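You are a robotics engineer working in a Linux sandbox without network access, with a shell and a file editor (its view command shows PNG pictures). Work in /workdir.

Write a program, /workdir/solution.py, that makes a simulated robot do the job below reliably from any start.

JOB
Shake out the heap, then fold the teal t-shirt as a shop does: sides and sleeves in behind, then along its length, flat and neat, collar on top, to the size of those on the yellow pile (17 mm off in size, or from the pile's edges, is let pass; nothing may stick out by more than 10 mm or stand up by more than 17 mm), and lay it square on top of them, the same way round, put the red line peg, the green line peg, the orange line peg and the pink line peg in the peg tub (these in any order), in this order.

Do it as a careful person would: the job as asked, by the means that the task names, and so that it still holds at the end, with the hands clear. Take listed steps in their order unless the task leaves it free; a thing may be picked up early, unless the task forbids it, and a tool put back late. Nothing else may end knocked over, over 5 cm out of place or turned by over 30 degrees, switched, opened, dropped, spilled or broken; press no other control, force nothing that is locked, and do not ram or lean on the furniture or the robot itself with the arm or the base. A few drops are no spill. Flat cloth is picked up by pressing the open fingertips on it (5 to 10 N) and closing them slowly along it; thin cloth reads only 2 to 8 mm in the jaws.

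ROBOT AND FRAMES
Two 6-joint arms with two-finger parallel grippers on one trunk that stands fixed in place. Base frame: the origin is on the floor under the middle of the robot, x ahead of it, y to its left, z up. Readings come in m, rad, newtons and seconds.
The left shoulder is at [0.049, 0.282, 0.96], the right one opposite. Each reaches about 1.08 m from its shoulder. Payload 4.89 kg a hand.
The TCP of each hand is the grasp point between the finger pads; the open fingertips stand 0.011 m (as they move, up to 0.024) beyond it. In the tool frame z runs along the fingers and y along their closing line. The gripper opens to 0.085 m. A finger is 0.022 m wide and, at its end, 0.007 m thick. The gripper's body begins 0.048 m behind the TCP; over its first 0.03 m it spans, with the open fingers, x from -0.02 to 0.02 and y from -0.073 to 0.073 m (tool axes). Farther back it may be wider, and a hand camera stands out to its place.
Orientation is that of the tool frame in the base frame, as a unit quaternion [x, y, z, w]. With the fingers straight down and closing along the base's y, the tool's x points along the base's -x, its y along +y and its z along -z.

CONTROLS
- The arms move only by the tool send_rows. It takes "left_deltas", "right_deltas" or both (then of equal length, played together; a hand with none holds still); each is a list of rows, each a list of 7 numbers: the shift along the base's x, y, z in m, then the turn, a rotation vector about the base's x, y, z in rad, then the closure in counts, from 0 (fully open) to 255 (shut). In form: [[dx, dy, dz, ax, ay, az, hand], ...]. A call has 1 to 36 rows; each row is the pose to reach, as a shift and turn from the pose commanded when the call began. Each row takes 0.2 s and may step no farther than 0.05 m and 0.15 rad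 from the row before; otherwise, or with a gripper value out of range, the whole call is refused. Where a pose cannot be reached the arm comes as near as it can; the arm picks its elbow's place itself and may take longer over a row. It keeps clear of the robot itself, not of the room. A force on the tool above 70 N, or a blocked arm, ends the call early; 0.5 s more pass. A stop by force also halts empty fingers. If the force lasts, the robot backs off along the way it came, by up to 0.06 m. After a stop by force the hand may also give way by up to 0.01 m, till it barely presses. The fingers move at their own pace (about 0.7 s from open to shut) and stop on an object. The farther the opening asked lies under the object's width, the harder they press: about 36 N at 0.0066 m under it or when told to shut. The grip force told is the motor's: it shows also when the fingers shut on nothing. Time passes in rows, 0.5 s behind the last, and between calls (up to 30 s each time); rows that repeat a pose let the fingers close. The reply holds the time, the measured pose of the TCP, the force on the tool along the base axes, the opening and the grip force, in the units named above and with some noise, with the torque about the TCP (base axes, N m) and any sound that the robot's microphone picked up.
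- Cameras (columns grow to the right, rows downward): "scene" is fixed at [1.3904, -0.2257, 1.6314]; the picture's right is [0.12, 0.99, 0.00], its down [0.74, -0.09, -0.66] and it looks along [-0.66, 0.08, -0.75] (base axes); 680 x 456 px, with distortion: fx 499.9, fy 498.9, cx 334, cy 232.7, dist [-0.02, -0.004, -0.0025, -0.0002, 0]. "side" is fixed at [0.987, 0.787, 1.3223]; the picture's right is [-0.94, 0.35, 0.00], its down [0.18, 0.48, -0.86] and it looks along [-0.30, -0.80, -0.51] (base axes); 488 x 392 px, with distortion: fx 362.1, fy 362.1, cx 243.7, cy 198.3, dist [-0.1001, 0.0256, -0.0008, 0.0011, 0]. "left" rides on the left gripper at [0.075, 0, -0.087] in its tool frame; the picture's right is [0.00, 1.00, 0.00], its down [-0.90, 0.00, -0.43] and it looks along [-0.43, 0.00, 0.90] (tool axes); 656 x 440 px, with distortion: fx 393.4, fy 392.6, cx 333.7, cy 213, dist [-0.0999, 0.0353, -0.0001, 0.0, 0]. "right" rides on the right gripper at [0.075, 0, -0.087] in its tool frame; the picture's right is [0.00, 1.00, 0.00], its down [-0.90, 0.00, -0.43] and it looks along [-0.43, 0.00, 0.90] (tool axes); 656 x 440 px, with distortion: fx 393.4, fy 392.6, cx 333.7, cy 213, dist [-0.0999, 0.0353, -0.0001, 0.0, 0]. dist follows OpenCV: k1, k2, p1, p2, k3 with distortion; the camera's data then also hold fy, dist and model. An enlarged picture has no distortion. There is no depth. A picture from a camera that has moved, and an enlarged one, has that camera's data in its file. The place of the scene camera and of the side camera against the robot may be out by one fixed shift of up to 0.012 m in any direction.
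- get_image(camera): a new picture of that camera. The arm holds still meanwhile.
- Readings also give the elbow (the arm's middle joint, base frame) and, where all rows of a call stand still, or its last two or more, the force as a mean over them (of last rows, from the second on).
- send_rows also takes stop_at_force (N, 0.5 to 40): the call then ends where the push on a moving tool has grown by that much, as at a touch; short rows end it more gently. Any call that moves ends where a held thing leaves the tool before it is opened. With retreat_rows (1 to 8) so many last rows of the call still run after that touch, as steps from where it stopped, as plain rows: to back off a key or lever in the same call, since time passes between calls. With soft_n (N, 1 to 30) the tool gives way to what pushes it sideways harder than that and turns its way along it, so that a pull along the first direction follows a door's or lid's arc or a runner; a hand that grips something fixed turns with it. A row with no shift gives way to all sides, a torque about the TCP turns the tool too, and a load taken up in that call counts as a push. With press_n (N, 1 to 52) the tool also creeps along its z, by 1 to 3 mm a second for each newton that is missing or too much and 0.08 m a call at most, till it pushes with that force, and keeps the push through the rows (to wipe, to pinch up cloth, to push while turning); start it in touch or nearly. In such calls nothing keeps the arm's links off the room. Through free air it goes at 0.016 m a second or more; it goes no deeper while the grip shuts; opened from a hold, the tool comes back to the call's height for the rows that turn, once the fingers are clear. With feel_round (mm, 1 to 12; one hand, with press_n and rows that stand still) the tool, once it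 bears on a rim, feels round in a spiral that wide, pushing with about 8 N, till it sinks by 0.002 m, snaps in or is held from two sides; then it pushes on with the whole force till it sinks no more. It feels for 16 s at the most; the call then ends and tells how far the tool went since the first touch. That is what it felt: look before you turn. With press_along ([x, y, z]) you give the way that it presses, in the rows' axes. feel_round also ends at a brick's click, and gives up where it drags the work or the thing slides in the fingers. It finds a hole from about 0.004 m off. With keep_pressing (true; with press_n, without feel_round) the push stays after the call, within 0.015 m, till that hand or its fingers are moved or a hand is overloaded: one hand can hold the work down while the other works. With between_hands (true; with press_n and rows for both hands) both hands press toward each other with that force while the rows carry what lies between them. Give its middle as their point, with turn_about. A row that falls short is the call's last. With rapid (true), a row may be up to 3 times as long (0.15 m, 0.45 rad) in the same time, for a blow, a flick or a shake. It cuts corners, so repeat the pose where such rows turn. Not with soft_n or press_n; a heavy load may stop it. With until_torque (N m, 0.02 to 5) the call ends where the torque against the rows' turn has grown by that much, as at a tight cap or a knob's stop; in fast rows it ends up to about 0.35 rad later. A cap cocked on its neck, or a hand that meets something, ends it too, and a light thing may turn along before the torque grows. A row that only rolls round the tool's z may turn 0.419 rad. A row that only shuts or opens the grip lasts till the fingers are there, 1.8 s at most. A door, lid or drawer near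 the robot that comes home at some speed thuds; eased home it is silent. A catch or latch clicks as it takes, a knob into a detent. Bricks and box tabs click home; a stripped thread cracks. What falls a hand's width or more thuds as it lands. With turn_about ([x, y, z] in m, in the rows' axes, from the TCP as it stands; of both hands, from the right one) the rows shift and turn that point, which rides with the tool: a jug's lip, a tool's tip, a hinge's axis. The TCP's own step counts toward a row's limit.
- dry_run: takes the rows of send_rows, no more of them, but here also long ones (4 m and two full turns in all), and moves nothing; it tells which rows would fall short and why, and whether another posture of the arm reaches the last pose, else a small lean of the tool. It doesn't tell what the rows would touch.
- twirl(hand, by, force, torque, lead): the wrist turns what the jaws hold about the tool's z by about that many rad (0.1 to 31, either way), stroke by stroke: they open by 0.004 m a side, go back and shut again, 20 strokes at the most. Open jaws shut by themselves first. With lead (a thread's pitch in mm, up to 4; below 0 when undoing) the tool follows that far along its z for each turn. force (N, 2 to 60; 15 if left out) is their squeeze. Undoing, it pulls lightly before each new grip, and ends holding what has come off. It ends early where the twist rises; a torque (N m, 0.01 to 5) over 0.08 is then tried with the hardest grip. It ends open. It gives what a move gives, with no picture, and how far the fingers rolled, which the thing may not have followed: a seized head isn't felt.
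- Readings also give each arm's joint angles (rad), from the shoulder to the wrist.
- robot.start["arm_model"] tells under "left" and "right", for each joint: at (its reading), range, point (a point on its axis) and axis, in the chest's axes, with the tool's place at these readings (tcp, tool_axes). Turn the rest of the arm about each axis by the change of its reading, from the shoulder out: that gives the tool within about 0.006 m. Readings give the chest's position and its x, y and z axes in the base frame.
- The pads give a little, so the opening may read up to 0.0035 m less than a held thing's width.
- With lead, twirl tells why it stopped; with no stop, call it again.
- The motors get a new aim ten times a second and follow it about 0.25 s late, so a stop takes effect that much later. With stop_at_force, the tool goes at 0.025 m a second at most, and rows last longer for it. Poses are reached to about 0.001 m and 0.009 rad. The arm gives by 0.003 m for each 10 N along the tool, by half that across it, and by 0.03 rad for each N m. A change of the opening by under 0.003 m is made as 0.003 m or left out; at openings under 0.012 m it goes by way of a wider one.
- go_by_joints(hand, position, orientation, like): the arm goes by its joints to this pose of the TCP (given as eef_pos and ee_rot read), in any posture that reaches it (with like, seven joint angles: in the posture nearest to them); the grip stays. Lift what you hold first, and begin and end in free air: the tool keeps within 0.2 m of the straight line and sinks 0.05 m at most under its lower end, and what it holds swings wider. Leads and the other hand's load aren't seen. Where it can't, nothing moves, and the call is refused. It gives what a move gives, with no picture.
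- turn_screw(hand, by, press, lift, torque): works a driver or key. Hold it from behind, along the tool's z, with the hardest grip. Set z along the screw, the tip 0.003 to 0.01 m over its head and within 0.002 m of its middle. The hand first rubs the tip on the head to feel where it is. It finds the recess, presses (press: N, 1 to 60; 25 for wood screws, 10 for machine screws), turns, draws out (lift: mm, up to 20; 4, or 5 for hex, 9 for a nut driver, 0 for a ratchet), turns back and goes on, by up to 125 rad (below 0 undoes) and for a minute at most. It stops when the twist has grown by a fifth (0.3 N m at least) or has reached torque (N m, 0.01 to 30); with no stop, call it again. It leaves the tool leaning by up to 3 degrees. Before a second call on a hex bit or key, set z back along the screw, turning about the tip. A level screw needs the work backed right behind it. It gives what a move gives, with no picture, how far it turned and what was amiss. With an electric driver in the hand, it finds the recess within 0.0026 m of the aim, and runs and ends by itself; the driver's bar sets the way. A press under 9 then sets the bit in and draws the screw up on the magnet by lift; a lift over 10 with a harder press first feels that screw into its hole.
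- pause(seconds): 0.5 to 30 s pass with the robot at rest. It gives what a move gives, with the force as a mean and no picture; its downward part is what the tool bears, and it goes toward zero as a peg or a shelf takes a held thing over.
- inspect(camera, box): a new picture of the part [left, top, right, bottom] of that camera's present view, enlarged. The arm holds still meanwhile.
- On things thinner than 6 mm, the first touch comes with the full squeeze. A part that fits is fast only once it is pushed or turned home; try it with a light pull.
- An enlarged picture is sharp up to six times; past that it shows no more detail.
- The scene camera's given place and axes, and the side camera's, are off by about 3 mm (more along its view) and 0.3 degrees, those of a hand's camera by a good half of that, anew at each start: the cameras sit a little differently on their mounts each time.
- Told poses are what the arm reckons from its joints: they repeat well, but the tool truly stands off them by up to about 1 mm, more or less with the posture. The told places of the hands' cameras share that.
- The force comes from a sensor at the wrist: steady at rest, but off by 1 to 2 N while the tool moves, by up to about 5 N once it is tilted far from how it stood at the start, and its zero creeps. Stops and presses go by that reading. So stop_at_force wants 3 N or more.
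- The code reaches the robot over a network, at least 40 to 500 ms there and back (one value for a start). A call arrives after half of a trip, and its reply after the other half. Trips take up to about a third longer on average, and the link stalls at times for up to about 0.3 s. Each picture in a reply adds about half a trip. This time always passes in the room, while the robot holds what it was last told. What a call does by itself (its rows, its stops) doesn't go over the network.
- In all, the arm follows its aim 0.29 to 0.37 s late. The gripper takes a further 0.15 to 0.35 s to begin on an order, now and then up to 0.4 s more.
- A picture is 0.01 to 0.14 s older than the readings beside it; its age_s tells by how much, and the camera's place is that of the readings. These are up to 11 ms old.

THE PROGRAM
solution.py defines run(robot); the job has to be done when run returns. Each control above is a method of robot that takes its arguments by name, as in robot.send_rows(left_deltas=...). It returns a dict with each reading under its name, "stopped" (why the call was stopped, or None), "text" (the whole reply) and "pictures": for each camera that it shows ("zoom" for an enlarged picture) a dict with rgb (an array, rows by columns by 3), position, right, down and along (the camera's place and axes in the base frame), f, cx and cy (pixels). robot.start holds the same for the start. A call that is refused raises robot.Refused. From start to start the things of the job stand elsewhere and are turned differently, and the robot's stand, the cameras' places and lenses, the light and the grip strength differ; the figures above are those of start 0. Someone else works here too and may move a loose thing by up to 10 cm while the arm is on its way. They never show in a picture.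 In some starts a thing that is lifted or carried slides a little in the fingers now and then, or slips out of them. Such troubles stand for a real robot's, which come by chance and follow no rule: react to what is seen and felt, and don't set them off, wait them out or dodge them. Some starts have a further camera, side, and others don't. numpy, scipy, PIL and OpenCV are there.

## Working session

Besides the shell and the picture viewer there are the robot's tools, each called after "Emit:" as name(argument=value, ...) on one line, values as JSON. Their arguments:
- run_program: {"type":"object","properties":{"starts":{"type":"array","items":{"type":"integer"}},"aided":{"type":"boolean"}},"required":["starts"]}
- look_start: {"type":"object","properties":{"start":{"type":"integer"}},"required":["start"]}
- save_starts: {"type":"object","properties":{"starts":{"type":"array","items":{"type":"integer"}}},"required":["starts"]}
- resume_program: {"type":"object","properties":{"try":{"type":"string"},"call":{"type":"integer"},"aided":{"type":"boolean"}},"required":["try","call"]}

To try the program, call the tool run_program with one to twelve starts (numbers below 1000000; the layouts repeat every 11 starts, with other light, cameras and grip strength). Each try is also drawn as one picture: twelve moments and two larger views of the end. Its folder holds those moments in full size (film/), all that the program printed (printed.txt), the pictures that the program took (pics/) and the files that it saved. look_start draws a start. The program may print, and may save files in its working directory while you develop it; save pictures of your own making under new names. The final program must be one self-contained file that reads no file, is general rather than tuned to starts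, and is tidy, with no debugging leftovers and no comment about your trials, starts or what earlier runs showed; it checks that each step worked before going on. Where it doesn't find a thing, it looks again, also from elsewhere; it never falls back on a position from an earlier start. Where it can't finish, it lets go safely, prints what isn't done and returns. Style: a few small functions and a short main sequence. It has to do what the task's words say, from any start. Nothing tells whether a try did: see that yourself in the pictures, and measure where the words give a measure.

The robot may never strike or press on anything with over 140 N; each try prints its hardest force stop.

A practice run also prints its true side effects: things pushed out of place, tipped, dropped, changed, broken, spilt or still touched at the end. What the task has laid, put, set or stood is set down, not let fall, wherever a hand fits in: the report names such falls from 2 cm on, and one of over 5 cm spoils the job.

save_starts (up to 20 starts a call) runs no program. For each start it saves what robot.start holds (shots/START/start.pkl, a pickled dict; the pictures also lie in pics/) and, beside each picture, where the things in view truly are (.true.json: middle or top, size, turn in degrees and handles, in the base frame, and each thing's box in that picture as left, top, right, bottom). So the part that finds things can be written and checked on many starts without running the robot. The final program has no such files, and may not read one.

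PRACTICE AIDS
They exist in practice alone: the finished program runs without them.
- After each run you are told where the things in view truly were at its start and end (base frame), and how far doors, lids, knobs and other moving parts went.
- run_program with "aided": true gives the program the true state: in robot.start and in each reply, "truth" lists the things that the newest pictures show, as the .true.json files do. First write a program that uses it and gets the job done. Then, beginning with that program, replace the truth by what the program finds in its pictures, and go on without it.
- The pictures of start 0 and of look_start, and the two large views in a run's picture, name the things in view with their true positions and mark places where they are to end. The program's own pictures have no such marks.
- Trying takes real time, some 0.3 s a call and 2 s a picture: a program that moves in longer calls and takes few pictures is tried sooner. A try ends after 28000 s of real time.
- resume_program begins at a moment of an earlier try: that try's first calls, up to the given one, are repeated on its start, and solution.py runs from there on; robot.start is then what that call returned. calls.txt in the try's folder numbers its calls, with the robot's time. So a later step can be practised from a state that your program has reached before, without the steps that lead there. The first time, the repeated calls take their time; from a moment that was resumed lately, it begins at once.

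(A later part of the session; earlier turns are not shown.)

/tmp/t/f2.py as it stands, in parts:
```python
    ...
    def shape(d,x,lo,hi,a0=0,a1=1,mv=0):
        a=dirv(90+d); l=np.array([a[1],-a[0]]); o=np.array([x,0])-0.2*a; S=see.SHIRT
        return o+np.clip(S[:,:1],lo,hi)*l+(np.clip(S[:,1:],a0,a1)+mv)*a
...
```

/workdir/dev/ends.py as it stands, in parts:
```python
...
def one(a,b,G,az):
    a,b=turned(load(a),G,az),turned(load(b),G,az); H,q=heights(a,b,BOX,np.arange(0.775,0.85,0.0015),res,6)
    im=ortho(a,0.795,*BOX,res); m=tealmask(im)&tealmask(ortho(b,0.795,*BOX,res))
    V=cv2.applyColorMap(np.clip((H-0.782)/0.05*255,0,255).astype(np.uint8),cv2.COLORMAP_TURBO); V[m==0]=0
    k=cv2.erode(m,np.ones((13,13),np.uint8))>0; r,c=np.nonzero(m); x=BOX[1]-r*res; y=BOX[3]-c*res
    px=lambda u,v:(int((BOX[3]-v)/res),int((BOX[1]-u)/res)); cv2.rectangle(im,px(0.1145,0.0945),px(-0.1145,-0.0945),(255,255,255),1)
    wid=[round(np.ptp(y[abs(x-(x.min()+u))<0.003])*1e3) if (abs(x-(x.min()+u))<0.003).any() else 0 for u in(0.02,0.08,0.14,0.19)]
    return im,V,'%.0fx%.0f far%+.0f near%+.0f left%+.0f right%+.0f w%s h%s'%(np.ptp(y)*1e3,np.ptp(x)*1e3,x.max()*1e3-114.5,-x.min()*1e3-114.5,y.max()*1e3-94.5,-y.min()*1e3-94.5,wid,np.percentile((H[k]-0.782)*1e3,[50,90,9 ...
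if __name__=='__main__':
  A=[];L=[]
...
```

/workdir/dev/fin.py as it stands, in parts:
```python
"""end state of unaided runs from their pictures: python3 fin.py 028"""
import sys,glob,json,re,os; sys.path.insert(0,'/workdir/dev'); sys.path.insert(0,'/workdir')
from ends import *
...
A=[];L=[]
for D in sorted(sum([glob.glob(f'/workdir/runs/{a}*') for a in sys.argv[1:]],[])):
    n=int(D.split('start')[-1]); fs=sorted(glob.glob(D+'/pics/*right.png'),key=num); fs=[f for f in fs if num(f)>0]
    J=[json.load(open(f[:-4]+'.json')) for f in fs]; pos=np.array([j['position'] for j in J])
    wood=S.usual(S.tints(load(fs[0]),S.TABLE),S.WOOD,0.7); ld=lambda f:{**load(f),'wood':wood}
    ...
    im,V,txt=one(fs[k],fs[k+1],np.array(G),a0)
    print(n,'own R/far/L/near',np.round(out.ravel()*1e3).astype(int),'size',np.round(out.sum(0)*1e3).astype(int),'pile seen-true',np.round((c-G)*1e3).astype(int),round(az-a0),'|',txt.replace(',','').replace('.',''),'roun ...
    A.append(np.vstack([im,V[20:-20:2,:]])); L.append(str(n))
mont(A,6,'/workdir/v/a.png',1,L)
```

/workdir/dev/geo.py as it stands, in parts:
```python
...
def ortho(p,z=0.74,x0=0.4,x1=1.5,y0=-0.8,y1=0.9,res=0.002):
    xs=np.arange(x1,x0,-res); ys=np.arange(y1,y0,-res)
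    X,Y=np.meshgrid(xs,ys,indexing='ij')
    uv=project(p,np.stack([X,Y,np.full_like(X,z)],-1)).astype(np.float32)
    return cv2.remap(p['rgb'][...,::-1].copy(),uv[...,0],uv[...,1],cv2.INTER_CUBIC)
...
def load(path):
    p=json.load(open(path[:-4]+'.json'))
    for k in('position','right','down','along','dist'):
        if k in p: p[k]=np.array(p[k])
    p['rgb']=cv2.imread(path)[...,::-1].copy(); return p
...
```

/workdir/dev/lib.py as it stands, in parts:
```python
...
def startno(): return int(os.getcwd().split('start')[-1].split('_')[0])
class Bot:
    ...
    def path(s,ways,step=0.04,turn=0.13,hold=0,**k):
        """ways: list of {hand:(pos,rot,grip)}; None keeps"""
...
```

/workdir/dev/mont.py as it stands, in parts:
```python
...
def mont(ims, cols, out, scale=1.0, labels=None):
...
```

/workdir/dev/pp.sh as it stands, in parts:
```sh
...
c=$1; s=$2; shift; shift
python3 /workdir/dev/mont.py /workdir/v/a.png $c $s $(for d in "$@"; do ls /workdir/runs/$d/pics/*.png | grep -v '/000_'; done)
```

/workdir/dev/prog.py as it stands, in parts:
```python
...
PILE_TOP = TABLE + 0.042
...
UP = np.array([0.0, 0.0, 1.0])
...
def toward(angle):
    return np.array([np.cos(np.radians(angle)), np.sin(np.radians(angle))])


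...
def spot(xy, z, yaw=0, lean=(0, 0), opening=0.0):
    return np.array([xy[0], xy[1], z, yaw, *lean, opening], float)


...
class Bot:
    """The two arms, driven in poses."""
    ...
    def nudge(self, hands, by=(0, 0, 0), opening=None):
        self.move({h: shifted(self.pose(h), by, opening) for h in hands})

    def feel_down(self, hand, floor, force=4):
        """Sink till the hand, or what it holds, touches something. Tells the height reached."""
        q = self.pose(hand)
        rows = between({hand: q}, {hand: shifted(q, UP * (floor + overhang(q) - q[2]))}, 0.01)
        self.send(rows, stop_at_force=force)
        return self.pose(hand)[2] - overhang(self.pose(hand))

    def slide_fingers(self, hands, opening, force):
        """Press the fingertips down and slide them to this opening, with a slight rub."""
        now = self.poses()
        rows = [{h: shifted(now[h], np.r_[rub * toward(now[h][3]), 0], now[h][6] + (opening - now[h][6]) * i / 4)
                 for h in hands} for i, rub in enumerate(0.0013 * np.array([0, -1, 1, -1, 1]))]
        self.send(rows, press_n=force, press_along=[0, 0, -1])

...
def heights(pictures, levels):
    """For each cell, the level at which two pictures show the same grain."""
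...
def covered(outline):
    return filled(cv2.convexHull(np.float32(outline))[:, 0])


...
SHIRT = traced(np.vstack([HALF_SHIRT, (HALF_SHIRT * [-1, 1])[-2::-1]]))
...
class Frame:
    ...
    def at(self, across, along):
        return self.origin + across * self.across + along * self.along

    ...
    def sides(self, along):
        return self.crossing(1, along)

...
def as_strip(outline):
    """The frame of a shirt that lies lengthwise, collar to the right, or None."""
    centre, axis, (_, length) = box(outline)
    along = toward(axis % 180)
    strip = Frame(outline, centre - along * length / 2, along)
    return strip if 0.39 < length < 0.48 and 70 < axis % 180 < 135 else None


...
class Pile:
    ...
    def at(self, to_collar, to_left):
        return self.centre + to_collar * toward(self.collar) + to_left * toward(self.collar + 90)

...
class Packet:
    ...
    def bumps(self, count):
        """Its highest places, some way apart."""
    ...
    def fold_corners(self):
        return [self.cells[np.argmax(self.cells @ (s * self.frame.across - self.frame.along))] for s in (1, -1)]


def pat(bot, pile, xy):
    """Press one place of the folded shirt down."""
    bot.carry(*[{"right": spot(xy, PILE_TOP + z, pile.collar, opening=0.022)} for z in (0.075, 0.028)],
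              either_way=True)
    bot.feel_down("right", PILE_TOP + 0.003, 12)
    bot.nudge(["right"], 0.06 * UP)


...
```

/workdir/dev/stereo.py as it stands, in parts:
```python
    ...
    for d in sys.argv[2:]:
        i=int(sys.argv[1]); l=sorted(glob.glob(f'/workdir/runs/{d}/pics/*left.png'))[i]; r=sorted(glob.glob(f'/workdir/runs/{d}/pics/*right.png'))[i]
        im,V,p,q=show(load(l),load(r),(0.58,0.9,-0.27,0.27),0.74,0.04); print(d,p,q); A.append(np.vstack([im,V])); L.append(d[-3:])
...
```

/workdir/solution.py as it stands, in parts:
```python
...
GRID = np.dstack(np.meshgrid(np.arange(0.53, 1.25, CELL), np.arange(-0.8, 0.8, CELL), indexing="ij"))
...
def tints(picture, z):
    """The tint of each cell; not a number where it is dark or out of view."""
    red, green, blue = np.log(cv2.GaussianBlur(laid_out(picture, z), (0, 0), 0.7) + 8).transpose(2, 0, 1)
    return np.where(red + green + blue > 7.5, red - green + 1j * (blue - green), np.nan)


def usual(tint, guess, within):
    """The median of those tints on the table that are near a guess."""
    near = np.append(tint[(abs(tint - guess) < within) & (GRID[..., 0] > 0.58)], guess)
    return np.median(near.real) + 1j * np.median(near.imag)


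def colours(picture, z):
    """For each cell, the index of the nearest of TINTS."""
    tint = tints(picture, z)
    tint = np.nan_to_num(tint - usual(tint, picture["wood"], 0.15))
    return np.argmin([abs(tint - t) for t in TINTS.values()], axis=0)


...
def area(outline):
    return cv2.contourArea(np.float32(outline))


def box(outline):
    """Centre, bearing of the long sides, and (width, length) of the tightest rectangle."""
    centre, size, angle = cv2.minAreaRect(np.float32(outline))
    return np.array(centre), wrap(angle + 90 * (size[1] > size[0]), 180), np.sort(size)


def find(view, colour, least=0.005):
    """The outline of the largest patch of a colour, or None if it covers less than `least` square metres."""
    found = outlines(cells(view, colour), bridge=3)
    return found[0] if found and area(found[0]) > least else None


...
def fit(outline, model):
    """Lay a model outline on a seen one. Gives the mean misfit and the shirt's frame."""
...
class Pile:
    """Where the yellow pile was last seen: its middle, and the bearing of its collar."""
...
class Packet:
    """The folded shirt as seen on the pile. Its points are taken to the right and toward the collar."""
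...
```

```bash
cd /workdir && cat > dev/rounds.py <<'EOF'
"""each look at the packet in unaided runs: python3 rounds.py 028_start902 ..."""
import sys,glob,json,re,os; sys.path.insert(0,'/workdir/dev'); sys.path.insert(0,'/workdir')
from ends import *
import solution as S
def num(f): return int(os.path.basename(f).split('_')[0])
class B:
    def carry(s,*a,**k): pass
    def poses(s): return {}
A=[];L=[]; show=os.environ.get('SHOW','').split(',')
for D in sorted(sum([glob.glob(f'/workdir/runs/{a}*') for a in sys.argv[1:]],[])):
    n=int(D.split('start')[-1]); fs=sorted(glob.glob(D+'/pics/*right.png'),key=num); fs=[f for f in fs if num(f)>0]
    J=[json.load(open(f[:-4]+'.json')) for f in fs]; pos=np.array([j['position'] for j in J])
    wood=S.usual(S.tints(load(fs[0]),S.TABLE),S.WOOD,0.7); ld=lambda f:{**load(f),'wood':wood}
    low=pos[:,2]<1.25
    pairs=[i for i in range(len(fs)-1) if low[i] and low[i+1] and 0.09<pos[i,1]-pos[i+1,1]<0.15 and abs(pos[i,0]-pos[i+1,0])<0.06 and pos[i,1]<0]
    looks=[i for i in range(len(fs)-1) if low[i] and np.linalg.norm(pos[i]-pos[i+1])<0.002]
    row=0
    for k in pairs:
        lk=[i for i in looks if i<k][-1]
        o=S.find(S.colours(ld(fs[lk]),S.PILE_TOP-0.006),'yellow'); c,az,size=S.box(o)
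        pile=S.Pile.__new__(S.Pile); pile.centre,pile.collar=c,az
        it=iter([ld(fs[k]),ld(fs[k+1])]); S.look_down=lambda *a:next(it)
        try: p=S.Packet(B(),pile)
        except S.Trouble as t: print(n,t); continue
        print(n,num(fs[k]),'R/far/L/near',np.round(p.out.ravel()*1e3).astype(int),'top %.0f med %.0f'%(p.top*1e3,(np.median(p.heights)-S.PILE_TOP)*1e3))
        if str(n) in show and row<8:
            im,V,txt=one(fs[k],fs[k+1],c,az); A.append(cv2.resize(np.vstack([im,V[20:-20:2,:]]),None,fx=.75,fy=.75)); L.append(f'{n}.{row}'); row+=1
    while str(n) in show and row<8: A.append(A[-1]*0); L.append(''); row+=1
if A: mont(A,8,'/workdir/v/a.png',1,L)
EOF
SHOW=902,904,905,907 python3 dev/rounds.py 028
```

```text
900 120 R/far/L/near [-2 -4 -9  0] top 42 med 28
900 146 R/far/L/near [-1 -2 -4  1] top 34 med 22
900 162 R/far/L/near [-3 -3 -3  1] top 30 med 22
901 124 R/far/L/near [ 1  1 -4 -6] top 38 med 26
901 150 R/far/L/near [ 5 -1 -2 -4] top 32 med 24
901 166 R/far/L/near [ 5 -1  2 -2] top 28 med 22
902 113 R/far/L/near [23 -4  7  3] top 38 med 24
902 138 R/far/L/near [23 -2 11  3] top 30 med 22
902 153 R/far/L/near [17 -3  9  4] top 32 med 24
902 178 R/far/L/near [11 -3  4  4] top 38 med 22
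902 198 R/far/L/near [-1 -2  6  3] top 42 med 24
902 213 R/far/L/near [ 2 -1 13  2] top 28 med 22
902 223 R/far/L/near [ 3 -3 -4  2] top 32 med 24
903 123 R/far/L/near [-1 -6 -5 -2] top 38 med 26
903 149 R/far/L/near [-1 -2 -3 -3] top 30 med 22
904 126 R/far/L/near [-9 -5 -1  4] top 46 med 36
904 152 R/far/L/near [-6 -4 -2  6] top 38 med 30
904 173 R/far/L/near [-4 -3 -1  3] top 36 med 28
904 188 R/far/L/near [-6 -3 -2  4] top 36 med 28
904 204 R/far/L/near [-5 -3 -2  5] top 36 med 26
904 219 R/far/L/near [-6 -1 -1  4] top 36 med 28
904 234 R/far/L/near [-7 -1  0  3] top 36 med 28
904 249 R/far/L/near [-7 -1  0  3] top 36 med 28
905 144 R/far/L/near [-5 -8 -8 -3] top 50 med 30
905 170 R/far/L/near [-6 -4 -5 -3] top 40 med 24
905 185 R/far/L/near [-7 -4 -5 -3] top 38 med 26
905 201 R/far/L/near [-7 -3 -4 -4] top 36 med 26
905 216 R/far/L/near [-7 -2 -3 -4] top 34 med 24
905 231 R/far/L/near [-8 -1 -2 -5] top 36 med 26
905 247 R/far/L/near [-8 -1 -2 -5] top 34 med 24
906 168 R/far/L/near [ 0 -9 -4  1] top 40 med 28
906 194 R/far/L/near [ 0 -8  0  3] top 28 med 22
907 324 R/far/L/near [-4 -4 -1  7] top 54 med 40
907 348 R/far/L/near [-5 -2  1  7] top 40 med 30
907 367 R/far/L/near [-6  3  5  1] top 38 med 28
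907 381 R/far/L/near [-7  2  6  3] top 36 med 26
907 396 R/far/L/near [-8  2  6  3] top 36 med 28
907 411 R/far/L/near [-9  2  7  2] top 38 med 28
907 425 R/far/L/near [-7  2  8  2] top 36 med 26
907 440 R/far/L/near [-9  2  8  1] top 38 med 28
908 108 R/far/L/near [ 1 -7 -1  1] top 42 med 30
908 134 R/far/L/near [ 0 -1 12 -3] top 30 med 22
908 144 R/far/L/near [ 3  0  2 -3] top 32 med 24
908 160 R/far/L/near [ 5  1  6 -3] top 30 med 22
909 124 R/far/L/near [ 2 -3 -3 -4] top 44 med 32
909 150 R/far/L/near [ 3 -3  1 -4] top 38 med 26
909 166 R/far/L/near [ 5 -1  1 -5] top 34 med 24
909 181 R/far/L/near [ 5 -1  1 -5] top 34 med 24
909 196 R/far/L/near [ 7  1  2 -6] top 34 med 24
909 212 R/far/L/near [ 7  3  2 -7] top 34 med 24
910 124 R/far/L/near [ 3 -5  1  0] top 40 med 30
910 150 R/far/L/near [ 4 -1  6 -1] top 28 med 24
910 160 R/far/L/near [ 5 -1  2 -1] top 28 med 24
```

View /workdir/v/a.png

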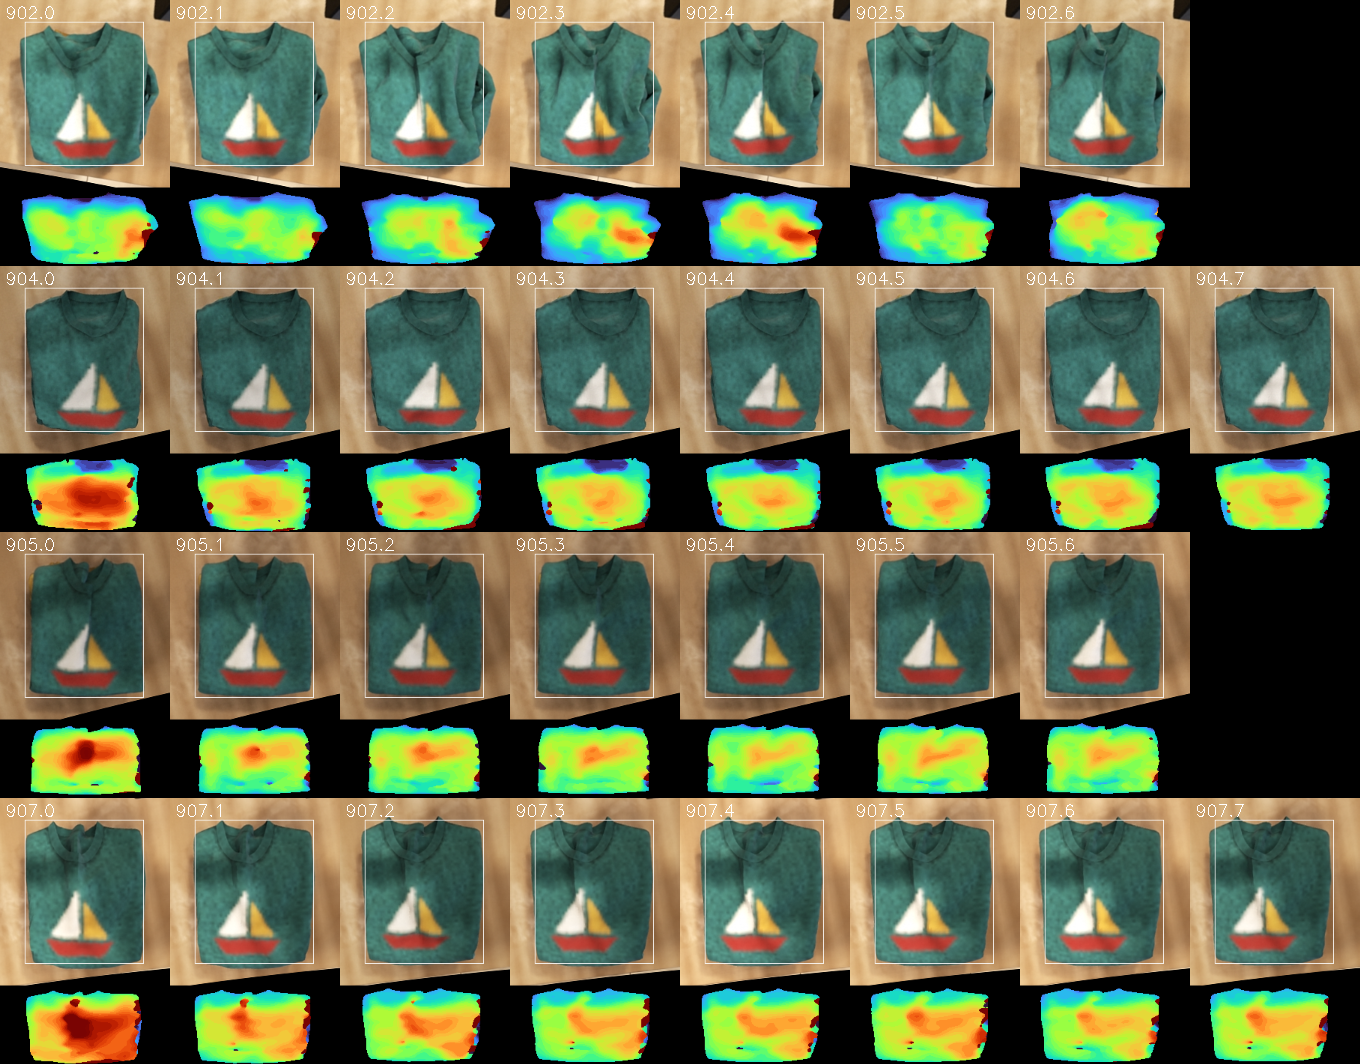

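```bash
cd /workdir && cat > dev/stages.py <<'EOF'
"""survey views in unaided runs: python3 stages.py N 028_start902 ... (last N shirt surveys before the pile)"""
import sys,glob,json,re,os; sys.path.insert(0,'/workdir/dev'); sys.path.insert(0,'/workdir')
from ends import *
import solution as S
def num(f): return int(os.path.basename(f).split('_')[0])
def surveys(D):
    fs=[f for f in sorted(glob.glob(D+'/pics/*.png'),key=num) if num(f)>0]; out=[]
    wood={h:S.usual(S.tints(load([f for f in fs if h in os.path.basename(f)][0]),S.TABLE),S.WOOD,0.7) for h in S.SIDE}
    for a,b in zip(fs,fs[1:]):
        if a.endswith('left.png') and b.endswith('right.png'):
            pa,pb=[np.array(json.load(open(f[:-4]+'.json'))['position']) for f in(a,b)]
            if abs(pa[1]-pb[1]-0.25)<0.02 and abs(pa[2]-pb[2])<0.01: out.append(({**load(a),'wood':wood['left']},{**load(b),'wood':wood['right']},(pa[1]+pb[1])/2,num(a)))
    return out
def seen(a,b,mid):
    view=np.where(S.GRID[...,1]>mid,*[S.colours(p,S.TABLE+0.006) for p in(a,b)]); return view,S.find(view,'teal')
if __name__=='__main__':
  N=int(sys.argv[1]); A=[];L=[]
  for D in sorted(sum([glob.glob(f'/workdir/runs/{a}*') for a in sys.argv[2:]],[])):
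    n=int(D.split('start')[-1]); V=surveys(D); V=V[:-2]+V[-1:]; V=V[-N:]
    for _ in range(N-len(V)): A.append(np.zeros((10,10,3),np.uint8)); L.append('')
    for a,b,mid,k in V:
        bx=(0.53,1.13,mid-0.3,mid+0.3); r=float(os.environ.get('RES',0.0025)); ia,ib=[ortho(p,0.746,*bx,r) for p in(a,b)]; ia[:,ia.shape[1]//2:]=ib[:,ia.shape[1]//2:]
        view,o=seen(a,b,mid); A.append(ia); L.append(f'{n}.{k} {S.fit(o,S.LAID)[0]*1e3:.1f} {S.area(o)*1e3:.0f}')
  mont(A,int(os.environ.get('COLS',N)),'/workdir/v/a.png',1,L)
EOF
python3 dev/stages.py 6 028_start902 028_start904 028_start905 028_start907 028_start909
```

```text
(no output)
```

View /workdir/v/a.png

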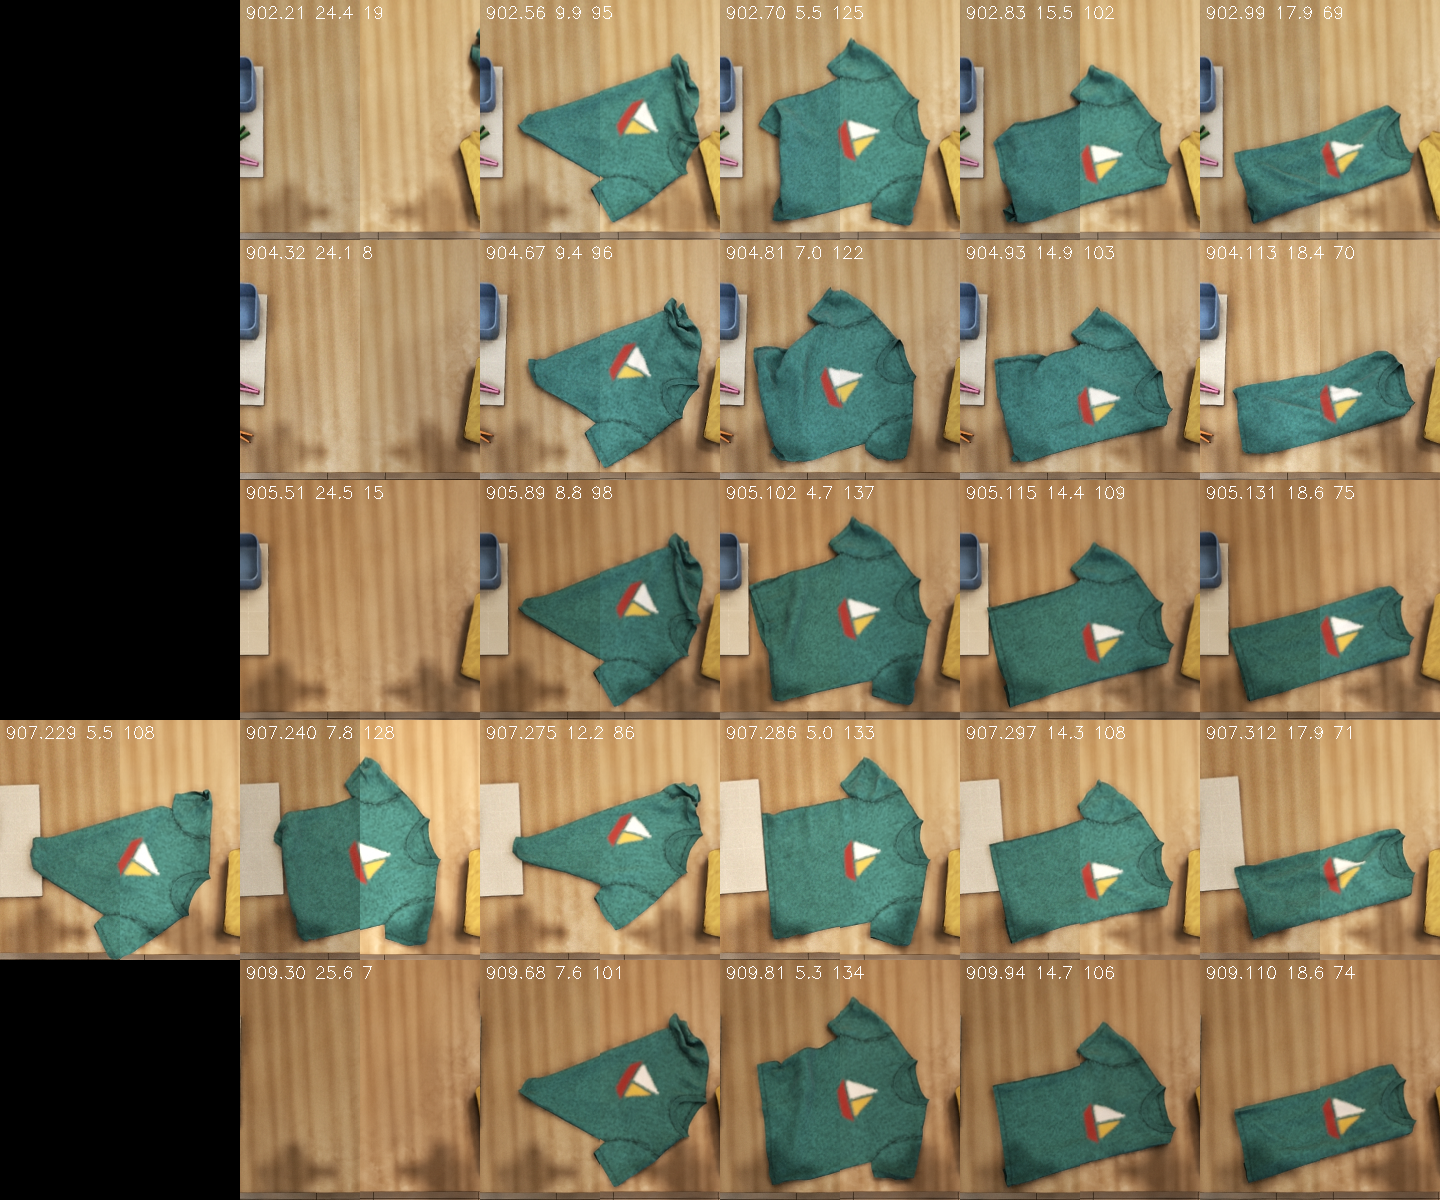

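```bash
cd /workdir && cat > dev/stats.py <<'EOF'
import sys; sys.path.insert(0,'/workdir/dev')
from stages import *
from multiprocessing import Pool
HALF=np.c_[np.maximum(S.SHIRT[:,0],-S.STRIP/2),S.SHIRT[:,1]]
class B:
    def carry(s,*a,**k): pass
    def poses(s): return {}
def go(D):
    n=int(D.split('start')[-1]); V=surveys(D)
    fs=[f for f in sorted(glob.glob(D+'/pics/*right.png'),key=num) if num(f)>0]
    J=[json.load(open(f[:-4]+'.json')) for f in fs]; pos=np.array([j['position'] for j in J]); low=pos[:,2]<1.25
    pairs=[i for i in range(len(fs)-1) if low[i] and low[i+1] and 0.09<pos[i,1]-pos[i+1,1]<0.15 and abs(pos[i,0]-pos[i+1,0])<0.06 and pos[i,1]<0]
    looks=[i for i in range(len(fs)-1) if low[i] and np.linalg.norm(pos[i]-pos[i+1])<0.002]
    if not pairs: return f'{n} none'
    k0=pairs[0]; lk=[i for i in looks if i<k0][-1]; nxt=min([i for i in looks if i>k0]+[999]); pairs=[p for p in pairs if p<nxt]
    V=[v for v in V if v[3]<num(fs[k0])]; T,H,_,St=V[-4:]
    wood=T[1]['wood']; ld=lambda f:{**load(f),'wood':wood}
    o=seen(*T[:3])[1]; t='%d T %.1f %.1f %3.0f'%(n,S.fit(o,S.LAID)[0]*1e3,S.fit(o,S.SHIRT)[0]*1e3,S.area(o)*1e3)
    o=seen(*H[:3])[1]; m,sh=S.fit(o,HALF); t+=' | H %.1f %3.0f w%s'%(m*1e3,S.area(o)*1e3,[round(np.ptp(sh.sides(u))*1e3) for u in(0.27,0.32,0.37)])
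    o=seen(*St[:3])[1]; st=S.as_strip(o); inner=cv2.erode(S.covered(o),np.ones((11,11),np.uint8))>0
    h=(S.heights(St[:2],S.TABLE+np.arange(0,0.05,0.002))[inner]-S.TABLE)*1e3
    t+=' | S %2.0f L%.0f w%s h%s'%(S.area(o)*1e3,S.box(o)[2][1]*1e3,[round(np.ptp(st.sides(u))*1e3) for u in(0.06,0.14,0.229,0.3,0.38)],np.percentile(h,[50,90,98]).round().astype(int))
    c,az,size=S.box(S.find(S.colours(ld(fs[lk]),S.PILE_TOP-0.006),'yellow')); pile=S.Pile.__new__(S.Pile); pile.centre,pile.collar=c,az
    for k in(pairs[0],pairs[-1]):
        it=iter([ld(fs[k]),ld(fs[k+1])]); S.look_down=lambda *a:next(it); p=S.Packet(B(),pile)
        t+=' | %+3.0f %+3.0f %.0f/%.0f'%(*p.out[:,0]*1e3,p.top*1e3,(np.median(p.heights)-S.PILE_TOP)*1e3)
    return t.replace(',','')+f' r{len(pairs)}'
def safe(D):
    try: return go(D)
    except Exception as e: return D[-3:]+' '+repr(e)
if __name__=='__main__':
    cv2.setNumThreads(1)
    with Pool(4) as P: print('\n'.join(P.map(safe,sorted(sum([glob.glob(f'/workdir/runs/{a}*') for a in sys.argv[1:]],[])))))
EOF
nproc; time python3 dev/stats.py 025 026 028
```

```text
2
788 T 5.2 4.8 138 | H 4.6 103 w[227 228 233] | S 73 L440 w[173 174 173 175 179] h[12 18 32] |  -5  -0 40/30 |  -2  +2 30/22 r4
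789 T 5.6 5.5 140 | H 4.2 108 w[239 244 248] | S 74 L447 w[175 171 169 176 179] h[ 8 34 46] |  -2  -8 48/34 |  -1  -3 34/26 r4
790 T 5.7 6.3 139 | H 3.6 108 w[243 246 250] | S 73 L437 w[171 171 172 174 178] h[18 24 26] |  +2  -9 46/30 |  -0  -4 34/22 r4
791 T 4.5 8.2 124 | H 5.6 107 w[271 294 263] | S 72 L436 w[179 168 168 180 183] h[18 28 34] |  -4 +15 40/30 |  +6  +7 34/22 r4
792 T 5.3 5.7 139 | H 4.1 109 w[244 246 251] | S 75 L445 w[176 174 176 177 178] h[ 4 10 14] |  -5  -7 46/28 |  -5  -1 32/24 r3
793 T 3.8 4.2 134 | H 3.6 104 w[230 233 237] | S 70 L436 w[162 163 167 169 175] h[16 22 26] |  +1  +9 34/26 |  +4  +3 32/22 r4
794 none
795 none
796 none
797 none
798 none
799 none
800 T 5.4 5.7 142 | H 5.7 113 w[250 253 253] | S 75 L440 w[169 171 174 181 189] h[ 4 10 20] |  -4  -4 44/30 |  -5  -1 30/26 r3
801 T 4.2 4.7 136 | H 3.1 107 w[244 244 246] | S 74 L434 w[182 176 176 176 183] h[16 22 22] |  +0  +3 38/26 |  -0  +6 30/22 r2
802 T 5.4 6.2 138 | H 4.0 108 w[240 250 257] | S 75 L441 w[180 173 169 176 184] h[ 6 16 18] |  -3  -8 50/30 |  -1  -2 30/24 r3
803 T 4.6 5.7 135 | H 3.9 109 w[244 251 253] | S 78 L441 w[182 182 189 187 194] h[ 6 16 46] | +12  +7 38/24 | +11  +4 28/18 r8
804 T 5.1 4.9 139 | H 4.0 109 w[248 249 251] | S 74 L442 w[177 175 168 176 175] h[34 48 48] |  -3  -3 48/28 |  -7  +4 30/24 r3
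805 T 4.3 4.2 138 | H 4.3 110 w[245 248 252] | S 76 L442 w[183 178 176 177 182] h[14 22 24] |  +2  -2 46/36 |  +7  +2 36/26 r8
806 T 6.4 6.2 139 | H 5.2 112 w[252 251 255] | S 76 L441 w[181 178 180 180 182] h[14 20 22] |  +5  -5 36/28 |  +4  -4 30/24 r2
807 none
808 none
809 T 4.9 4.7 137 | H 4.3 105 w[234 240 244] | S 77 L441 w[183 182 183 185 189] h[ 2 10 20] |  +2 +11 36/24 |  +2  +5 32/18 r8
810 T 6.2 6.2 142 | H 4.2 109 w[242 243 244] | S 78 L443 w[184 181 180 182 186] h[12 16 18] |  +0  -2 46/28 |  +2  +2 32/20 r5
811 T 4.7 4.8 139 | H 4.1 110 w[250 253 255] | S 75 L441 w[176 174 177 181 183] h[ 8 16 18] |  -5  +4 40/24 |  -6  +6 30/22 r5
900 T 4.8 6.1 135 | H 4.3 110 w[254 257 260] | S 73 L438 w[178 170 170 175 182] h[16 24 28] |  -2  -9 42/28 |  -3  -3 30/22 r3
901 T 4.6 4.8 136 | H 4.5 104 w[239 242 245] | S 73 L439 w[180 176 173 175 174] h[18 46 48] |  +1  -4 38/26 |  +5  +2 28/22 r3
902 T 5.5 8.1 125 | H 4.2 102 w[236 240 238] | S 69 L430 w[172 166 161 165 175] h[14 28 32] | +23  +7 38/24 |  +3  -4 32/24 r7
903 T 5.1 5.0 139 | H 3.7 109 w[242 242 244] | S 74 L438 w[176 175 171 174 179] h[10 30 46] |  -1  -5 38/26 |  -1  -3 30/22 r2
904 T 7.0 9.8 122 | H 4.1 103 w[237 254 265] | S 70 L441 w[170 164 163 169 175] h[16 26 28] |  -9  -1 46/36 |  -7  +0 36/28 r8
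905 T 4.7 4.3 137 | H 4.0 109 w[242 245 249] | S 75 L440 w[178 175 172 177 180] h[10 14 14] |  -5  -8 50/30 |  -8  -2 34/24 r7
906 T 4.4 5.5 132 | H 3.4 108 w[247 250 249] | S 75 L433 w[175 178 182 185 187] h[12 22 38] |  +0  -4 40/28 |  +0  -0 28/22 r2
907 T 5.0 6.0 133 | H 3.4 108 w[239 242 246] | S 71 L430 w[173 168 169 170 171] h[18 32 48] |  -4  -1 54/40 |  -9  +8 38/28 r8
908 T 5.0 5.2 140 | H 4.8 111 w[250 251 251] | S 72 L439 w[174 170 169 170 169] h[14 16 18] |  +1  -1 42/30 |  +5  +6 30/22 r4
909 T 5.3 6.6 134 | H 3.6 106 w[239 245 250] | S 74 L447 w[182 172 168 175 182] h[16 24 36] |  +2  -3 44/32 |  +7  +2 34/24 r6
910 T 4.1 4.9 135 | H 2.8 107 w[244 246 249] | S 74 L435 w[180 176 174 176 178] h[16 22 24] |  +3  +1 40/30 |  +5  +2 28/24 r3
real	1m16.894s
user	2m19.405s
sys	0m5.350s
```

```bash
cd /workdir && grep -n get_image runs/028_start905/calls.txt | sed -n '20,36p' | tr '\n' ' '; echo; grep -n get_image runs/028_start907/calls.txt | tail -50 | head -16 | tr '\n' ' '; echo; ls runs/028_start905/pics/*right.png | sed 's/.*\///' | tr '\n' ' '; grep -n '#dev\|#final' dev/prog.py; cat dev/knobs.py; cat dev/aid.py | head -70; cat dev/ed.py
```

```text
77:77 172.2 s get_image 78:78 172.9 s get_image 87:87 201.1 s get_image 88:88 201.9 s get_image 95:95 223.9 s get_image 96:96 224.7 s get_image 98:98 228.0 s get_image 99:99 228.8 s get_image 101:101 232.8 s get_image 102:102 233.6 s get_image 112:112 265.0 s get_image 114:114 267.5 s get_image 135:135 310.7 s get_image 137:137 313.2 s get_image 149:149 338.0 s get_image 151:151 340.8 s get_image 163:163 365.3 s get_image 
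190:190 422.0 s get_image 199:199 449.2 s get_image 200:200 449.6 s get_image 218:218 498.6 s get_image 231:231 523.5 s get_image 232:232 523.8 s get_image 241:241 551.1 s get_image 242:242 551.5 s get_image 251:251 579.5 s get_image 252:252 579.9 s get_image 259:259 600.1 s get_image 260:260 600.5 s get_image 262:262 603.1 s get_image 263:263 603.5 s get_image 265:265 607.0 s get_image 266:266 607.3 s get_image 
000_right.png 003_right.png 006_right.png 007_right.png 011_right.png 030_right.png 049_right.png 052_right.png 055_right.png 058_right.png 090_right.png 103_right.png 116_right.png 125_right.png 128_right.png 129_right.png 132_right.png 144_right.png 146_right.png 170_right.png 172_right.png 185_right.png 188_right.png 201_right.png 203_right.png 216_right.png 218_right.png 231_right.png 234_right.png 247_right.png 249_right.png 252_right.png 269_right.png 286_right.png 304_right.png 321_right.png 8:import sys; sys.path.insert(0, '/workdir/dev'); from aid import *  #dev
174:    logplan(*min(plans, key=lambda p: p[0]), arm)  #dev
225:        logsend(self)  #dev
235:        logmove(rows, clear, arm)  #dev
274:        picture = logpic(self.robot.get_image(camera=camera))["pictures"][camera]  #dev
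275:        #final picture = self.robot.get_image(camera=camera)["pictures"][camera]
521:        log('PINCH', again, least, [bot.width(h) for h in hands])  #dev
608:    log('OVER', xy, place)  #dev
637:    log('ROPE', lowest, xy)  #dev
699:        log('FIT', np.round([whole, one], 4), face_up, shirt.origin, bearing(shirt.along), bearing(side.along), area(outline))  #dev
700:        K['looked'] = K.get('looked', 0) + 1  #dev
701:        if whole < 0.007 and face_up and area(outline) > 0.118 and 85 < bearing(shirt.along) < 125 and not (K.get('reject') and K['reject'].pop()):  #dev
702:        #final if whole < 0.007 and face_up and area(outline) > 0.118 and 85 < bearing(shirt.along) < 125:
704:        if K['looked'] >= K['looks']: raise SystemError('enough looks')  #dev
709:            log('OPEN')  #dev
715:            if K.pop('wild', 0): sleeve = middle(outline) + K['off'], 0  #dev
716:            log('TIP', sleeve, aim, 's' if sleeve else 'c' if by_corner else 'f')  #dev
752:    log('FIT2', misfit, shirt.origin, bearing(shirt.along))  #dev
768:    log('STRIP', strip and [round(np.ptp(strip.sides(u)) * 1e3) for u in (0.05, 0.12, 0.22, 0.32, 0.38)], box(outline)[2])  #dev
792:        log('PILE', self.centre, axis, _, np.round(np.sqrt([far, near]), 4))  #dev
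869:        log('VIEWS', *pile.centre, pile.collar)  #dev
881:        log('END', np.round((self.out.sum(0) + FOLDED) * 1e3), 'right far left near', np.round(self.out.ravel() * 1e3), 'top', round(self.top * 1e3), 'bare', round(self.bare * 1e4))  #dev
928:    log('STROKE', np.round([*xy, bearing(outward), by, q[2] - PILE_TOP], 3))  #dev
958:            if K.get('stop'): return  #dev
971:            log('TROUBLE', trouble)  #dev
973:        if K.get('once'): return  #dev
993:    log('PEG', colour, *box(outline))  #dev
1040:        log('ROOM', mid, least, most, [p[0] for p in pegs])  #dev
1080:            log('TUB', tub, axis, _)  #dev
1092:    return guarded(main, robot)  #dev
1093:def main(robot):  #dev
1102:        if not K['pegs']: return  #dev
BASE=dict(looks=8,pegs=0,once=1,stop=1)
def vary(n):
    if n<835: return dict(reject=[1,1])
    return dict(wild=1,off=[(0,0),(0.03,0.03),(-0.03,0.03),(0.03,-0.03),(-0.03,-0.03),(0,0.05)][[837,840,841,848,851,852].index(n)])
"""development helpers: logging and per-start knobs"""
import os,re,time,numpy as np
from lib import log,startno
_t=[0,time.time()]
def logplan(cost,poses,arm):
    log('PLAN',round(cost),{h:' '.join('%d/%d/%d'%tuple(p[h][3:6]) for p in poses) for h in poses[0]})
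    bad=max(arm(h,p[h])[1][0] for p in poses for h in p)
    if bad>0: log('UNREACH',round(bad,3))
def logmove(rows,clear,arm):
    bad=max(arm(h,np.array([r[h] for r in rows[1:]]))[1].max() for h in rows[0])
    if bad>0.008: log('UNREACH move',round(bad,3))
    if min(clear)<0.01: log('CLOSE',np.round(min(clear),3),int(np.argmin(clear)),len(clear))
def logsend(s):
    L=s.reading; f=lambda h:f"{np.round(s.pose(h)[:3],3)} {np.round(s.pose(h)[3:6])} w={L[h+'_width']:.4f} F={L[h+'_contact_force']}"
    log(f"[t={L['t']:.1f} dt={L['t']-_t[0]:.1f} real={time.time()-_t[1]:.1f}] L {f('left')} R {f('right')} stop={str(L['stopped'])[:90]}"); _t[:]=L['t'],time.time()
def logpic(L):
    log('pic',list(L['pictures'])[0],[{k:v for k,v in t.items() if k!='box'} for t in L.get('truth') or []]); return L
K={}
def guarded(main,robot):
    import traceback,knobs
    v=knobs.vary(startno()); K.clear(); K.update(knobs.BASE,**v); log('VARY',v)
    try: main(robot)
    except Exception as e: log(traceback.format_exc()); print('FAIL',repr(e)[:80])
s=open('/workdir/dev/prog.py').read()
def rep(a,b):
    global s
    assert s.count(a)==1,(s.count(a),a); s=s.replace(a,b)
def block(first,nxt,new):
    global s
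    i=s.index(first); j=s.index(nxt,i); s=s[:i]+new+s[j:]
def save(): open('/workdir/dev/prog.py','w').write(s)
```

```bash
cd /workdir && cp solution.py dev/final_028.py && grep get_image runs/028_start907/calls.txt | awk '$1>266' | head -4 && cat > /tmp/t/pl.py <<'EOF'
import sys; sys.path.insert(0,'/workdir/dev')
from stages import *
for n in (904,905,907):
    D=f'/workdir/runs/028_start{n}'
    fs=[f for f in sorted(glob.glob(D+'/pics/*right.png'),key=num) if num(f)>0]
    pos=np.array([json.load(open(f[:-4]+'.json'))['position'] for f in fs]); low=pos[:,2]<1.25
    lk=[i for i in range(len(fs)-1) if low[i] and np.linalg.norm(pos[i]-pos[i+1])<0.002][-1]
    wood=S.usual(S.tints(load(fs[0]),S.TABLE),S.WOOD,0.7)
    c,az,size=S.box(S.find(S.colours({**load(fs[lk]),'wood':wood},S.PILE_TOP-0.006),'yellow')); print(n,':',(complex(np.round(wood,4)),c.round(4).tolist(),round(az,2)),',')
EOF
python3 /tmp/t/pl.py; grep -n "def startno" -A6 dev/lib.py; grep -n "def log" -A5 dev/lib.py
```

```text
276 636.5 s get_image
278 638.2 s get_image
299 673.2 s get_image
301 675.1 s get_image
904 : ((0.1752-0.2963j), [0.7184, -0.286], -13.71) ,
905 : ((0.232-0.3457j), [0.7248, -0.2771], -14.32) ,
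907 : ((0.1889-0.3258j), [0.6948, -0.1768], -7.12) ,
29:def startno(): return int(os.getcwd().split('start')[-1].split('_')[0])
30-class Bot:
31-    def __init__(s,robot,grip=None):
32-        s.r=robot; s.last=robot.start; s.grip=grip or {h:(0 if robot.start[h+'_width']>0.03 else 255) for h in('left','right')}; s.t0=time.time()
33-    def pos(s,h): return np.array(s.last[h+'_eef_pos'])
34-    def rot(s,h): return Rot.from_quat(s.last[h+'_ee_rot'])
35-    def send(s,**k):
9:def log(*a):
10-    global _f
11-    if _f is None: _f=open('log.txt','a')
12-    print(*a,file=_f,flush=True)
13-SIDE={'left':1,'right':-1}
14-def stretch(h,p,R):
```

```bash
cd /workdir && cat > solution.py <<'EOF'
import sys; sys.path.insert(0,'/workdir/dev')
from prog import *
import prog
DATA={904 : ((0.1752-0.2963j), [0.7184, -0.286], -13.71) ,
905 : ((0.232-0.3457j), [0.7248, -0.2771], -14.32) ,
907 : ((0.1889-0.3258j), [0.6948, -0.1768], -7.12)}
def smooth(bot, pile, xy):
    bot.carry(*[{"right": spot(xy, PILE_TOP + z, pile.collar, opening=0.034)} for z in (0.085, 0.05)], either_way=True)
    bot.feel_down("right", PILE_TOP + 0.003, 5)
    bot.slide_fingers(["right"], 0.066, 7)
    bot.nudge(["right"], 0.06 * UP)
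def run(robot):
    bot=Bot(robot); pile=Pile.__new__(Pile); bot.wood['right'],c,pile.collar=DATA[startno()]; pile.centre=np.array(c)
    def look():
        p=Packet(bot,pile); print(np.round(p.out.ravel()*1e3),round(p.top*1e3),round((np.median(p.heights)-PILE_TOP)*1e3)); return p
    p=look()
    b=next(p.bumps(1)); off=np.clip((b-pile.centre)@toward(pile.collar+90),-0.025,0.025)
    for on in (0.005,0.04,0.075): smooth(bot,pile,pile.at(on,off))
    p=look()
    for xy in [*p.bumps(4), *p.fold_corners()]: pat(bot,pile,xy)
    p=look()
    for xy in p.bumps(3): pat(bot,pile,xy)
    p=look()
EOF
cat > dev/seq.py <<'EOF'
"""all packet looks of resumed runs: python3 seq.py dir..."""
import sys; sys.path.insert(0,'/workdir/dev')
from stages import *
A=[];L=[];N=0
for D in sorted(sum([glob.glob(f'/workdir/runs/{a}*') for a in sys.argv[1:]],[])):
    T=open(D+'/log.txt').read().splitlines(); V=[l for l in T if l.startswith('VIEWS')]; N=max(N,len(V))
    fs=sorted(glob.glob(D+'/pics/*right.png'),key=num)[-2*len(V):]
    for i,v in enumerate(V):
        *G,az=map(float,v.split()[1:4]); im,W,txt=one(fs[2*i],fs[2*i+1],np.array(G),az); A.append(np.vstack([im,W[20:-20:2,:]])); L.append(f'{D[-3:]}.{i}'); print(L[-1],txt)
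mont(A,N,'/workdir/v/a.png',1,L)
EOF
```

```text
(no output)
```

Emit:
resume_program(try="028_start905", call=114)

```text
start 905: the program ran to its end; ended at 389 s after 59 calls; force stops 0; side effects: none; picture: runs/029_start905/film.png
truly, at the start (base frame, m): teal t-shirt middle [0.959, -0.361, 0.772], its own corners (two of the hem, then the upper outer ends) [[0.984, -0.437, 0.741], [0.957, -0.369, 0.741], [1.042, -0.289, 0.741], [0.899, -0.434, 0.741]], the middle of its top edge [0.96, -0.275, 0.745], 20% lying open; red line peg middle [0.793, 0.418, 0.756], turned -10.0 degrees; tub top [0.908, 0.378, 0.752], turned -90.0 degrees; green line peg middle [0.798, 0.191, 0.748], turned 156.0 degrees; orange line peg middle [0.734, 0.474, 0.753], turned 23.0 degrees; pink line peg middle [0.722, 0.289, 0.754], turned -2.0 degrees; folded yellow t-shirt middle [0.726, -0.279, 0.771], turned -103.0 degrees; folded yellow t-shirt middle [0.731, -0.286, 0.75], turned -106.0 degrees; cream laundry board middle [0.833, 0.378, 0.744], turned -90.0 degrees; peg tub middle [0.908, 0.378, 0.77], turned -90.0 degrees
truly, at the end (base frame, m): teal t-shirt middle [0.717, -0.278, 0.795], its own corners (two of the hem, then the upper outer ends) [[0.806, -0.277, 0.788], [0.789, -0.33, 0.783], [0.741, -0.277, 0.79], [0.739, -0.326, 0.804]], the middle of its top edge [0.826, -0.304, 0.787], 27% lying open; red line peg middle [0.793, 0.418, 0.756], turned -10.0 degrees; tub top [0.911, 0.378, 0.752], turned -89.0 degrees; green line peg middle [0.599, 0.403, 0.748], turned 94.0 degrees; orange line peg middle [0.734, 0.474, 0.753], turned 23.0 degrees; pink line peg middle [0.6, 0.518, 0.748], turned 87.0 degrees; folded yellow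 t-shirt middle [0.729, -0.279, 0.771], turned -103.0 degrees; folded yellow t-shirt middle [0.732, -0.286, 0.75], turned -106.0 degrees
[-5. -7. -8. -3.] 50 32
[-2. -3. -6. -3.] 36 26
[-1. -1. -6. -3.] 32 24
[-2. -1. -4. -3.] 34 24
```

```bash
cd /workdir && python3 dev/seq.py 029; grep -v '^pic\|^PLAN' runs/029_start905/log.txt | sed -n '6,12p' | sed 's/L \[.*R \[/R [/' | cut -c1-200
```

```text
905.0 175x217 far-9 near-3 left-9 right-5 w[175, 173, 173, 161] h[30. 42. 50.]
905.1 181x222 far-3 near-4 left-6 right-2 w[174, 176, 181, 174] h[26. 35. 38.]
905.2 181x224 far-1 near-4 left-6 right-2 w[175, 179, 181, 175] h[23. 30. 33.]
905.3 182x224 far-1 near-4 left-5 right-2 w[175, 178, 181, 174] h[23. 30. 33.]
[t=278.5 dt=4.6 real=5.4] R [ 0.729 -0.278  0.831] [-14.   0.  -0.] w=0.0343 F=[0.5, -0.6, 0.0] stop=None
[t=281.5 dt=3.0 real=16.1] R [ 0.731 -0.278  0.794] [-14.   0.  -0.] w=0.0348 F=[-0.3, 0.8, 3.9] stop=stopped in row 5 (right hand): the force on the tool changed by as much as was asked; the 
[t=283.8 dt=2.3 real=14.2] R [ 0.731 -0.278  0.79 ] [-14.   0.  -0.] w=0.0660 F=[-1.1, 0.6, 1.7] stop=None
[t=285.3 dt=1.5 real=10.1] R [ 0.731 -0.279  0.849] [-14.   0.  -0.] w=0.0665 F=[0.0, 0.5, -0.3] stop=None
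[t=287.7 dt=2.4 real=1.8] R [ 0.764 -0.287  0.831] [-14.   0.  -0.] w=0.0343 F=[-0.3, 0.0, 0.3] stop=None
[t=290.8 dt=3.1 real=15.7] R [ 0.764 -0.287  0.792] [-14.   0.  -0.] w=0.0343 F=[0.2, 0.0, 3.3] stop=stopped in row 5 (right hand): the force on the tool changed by as much as was asked; the 
[t=293.0 dt=2.2 real=13.9] R [ 0.764 -0.287  0.788] [-14.  -0.  -0.] w=0.0665 F=[-0.9, 0.2, 2.0] stop=None
```

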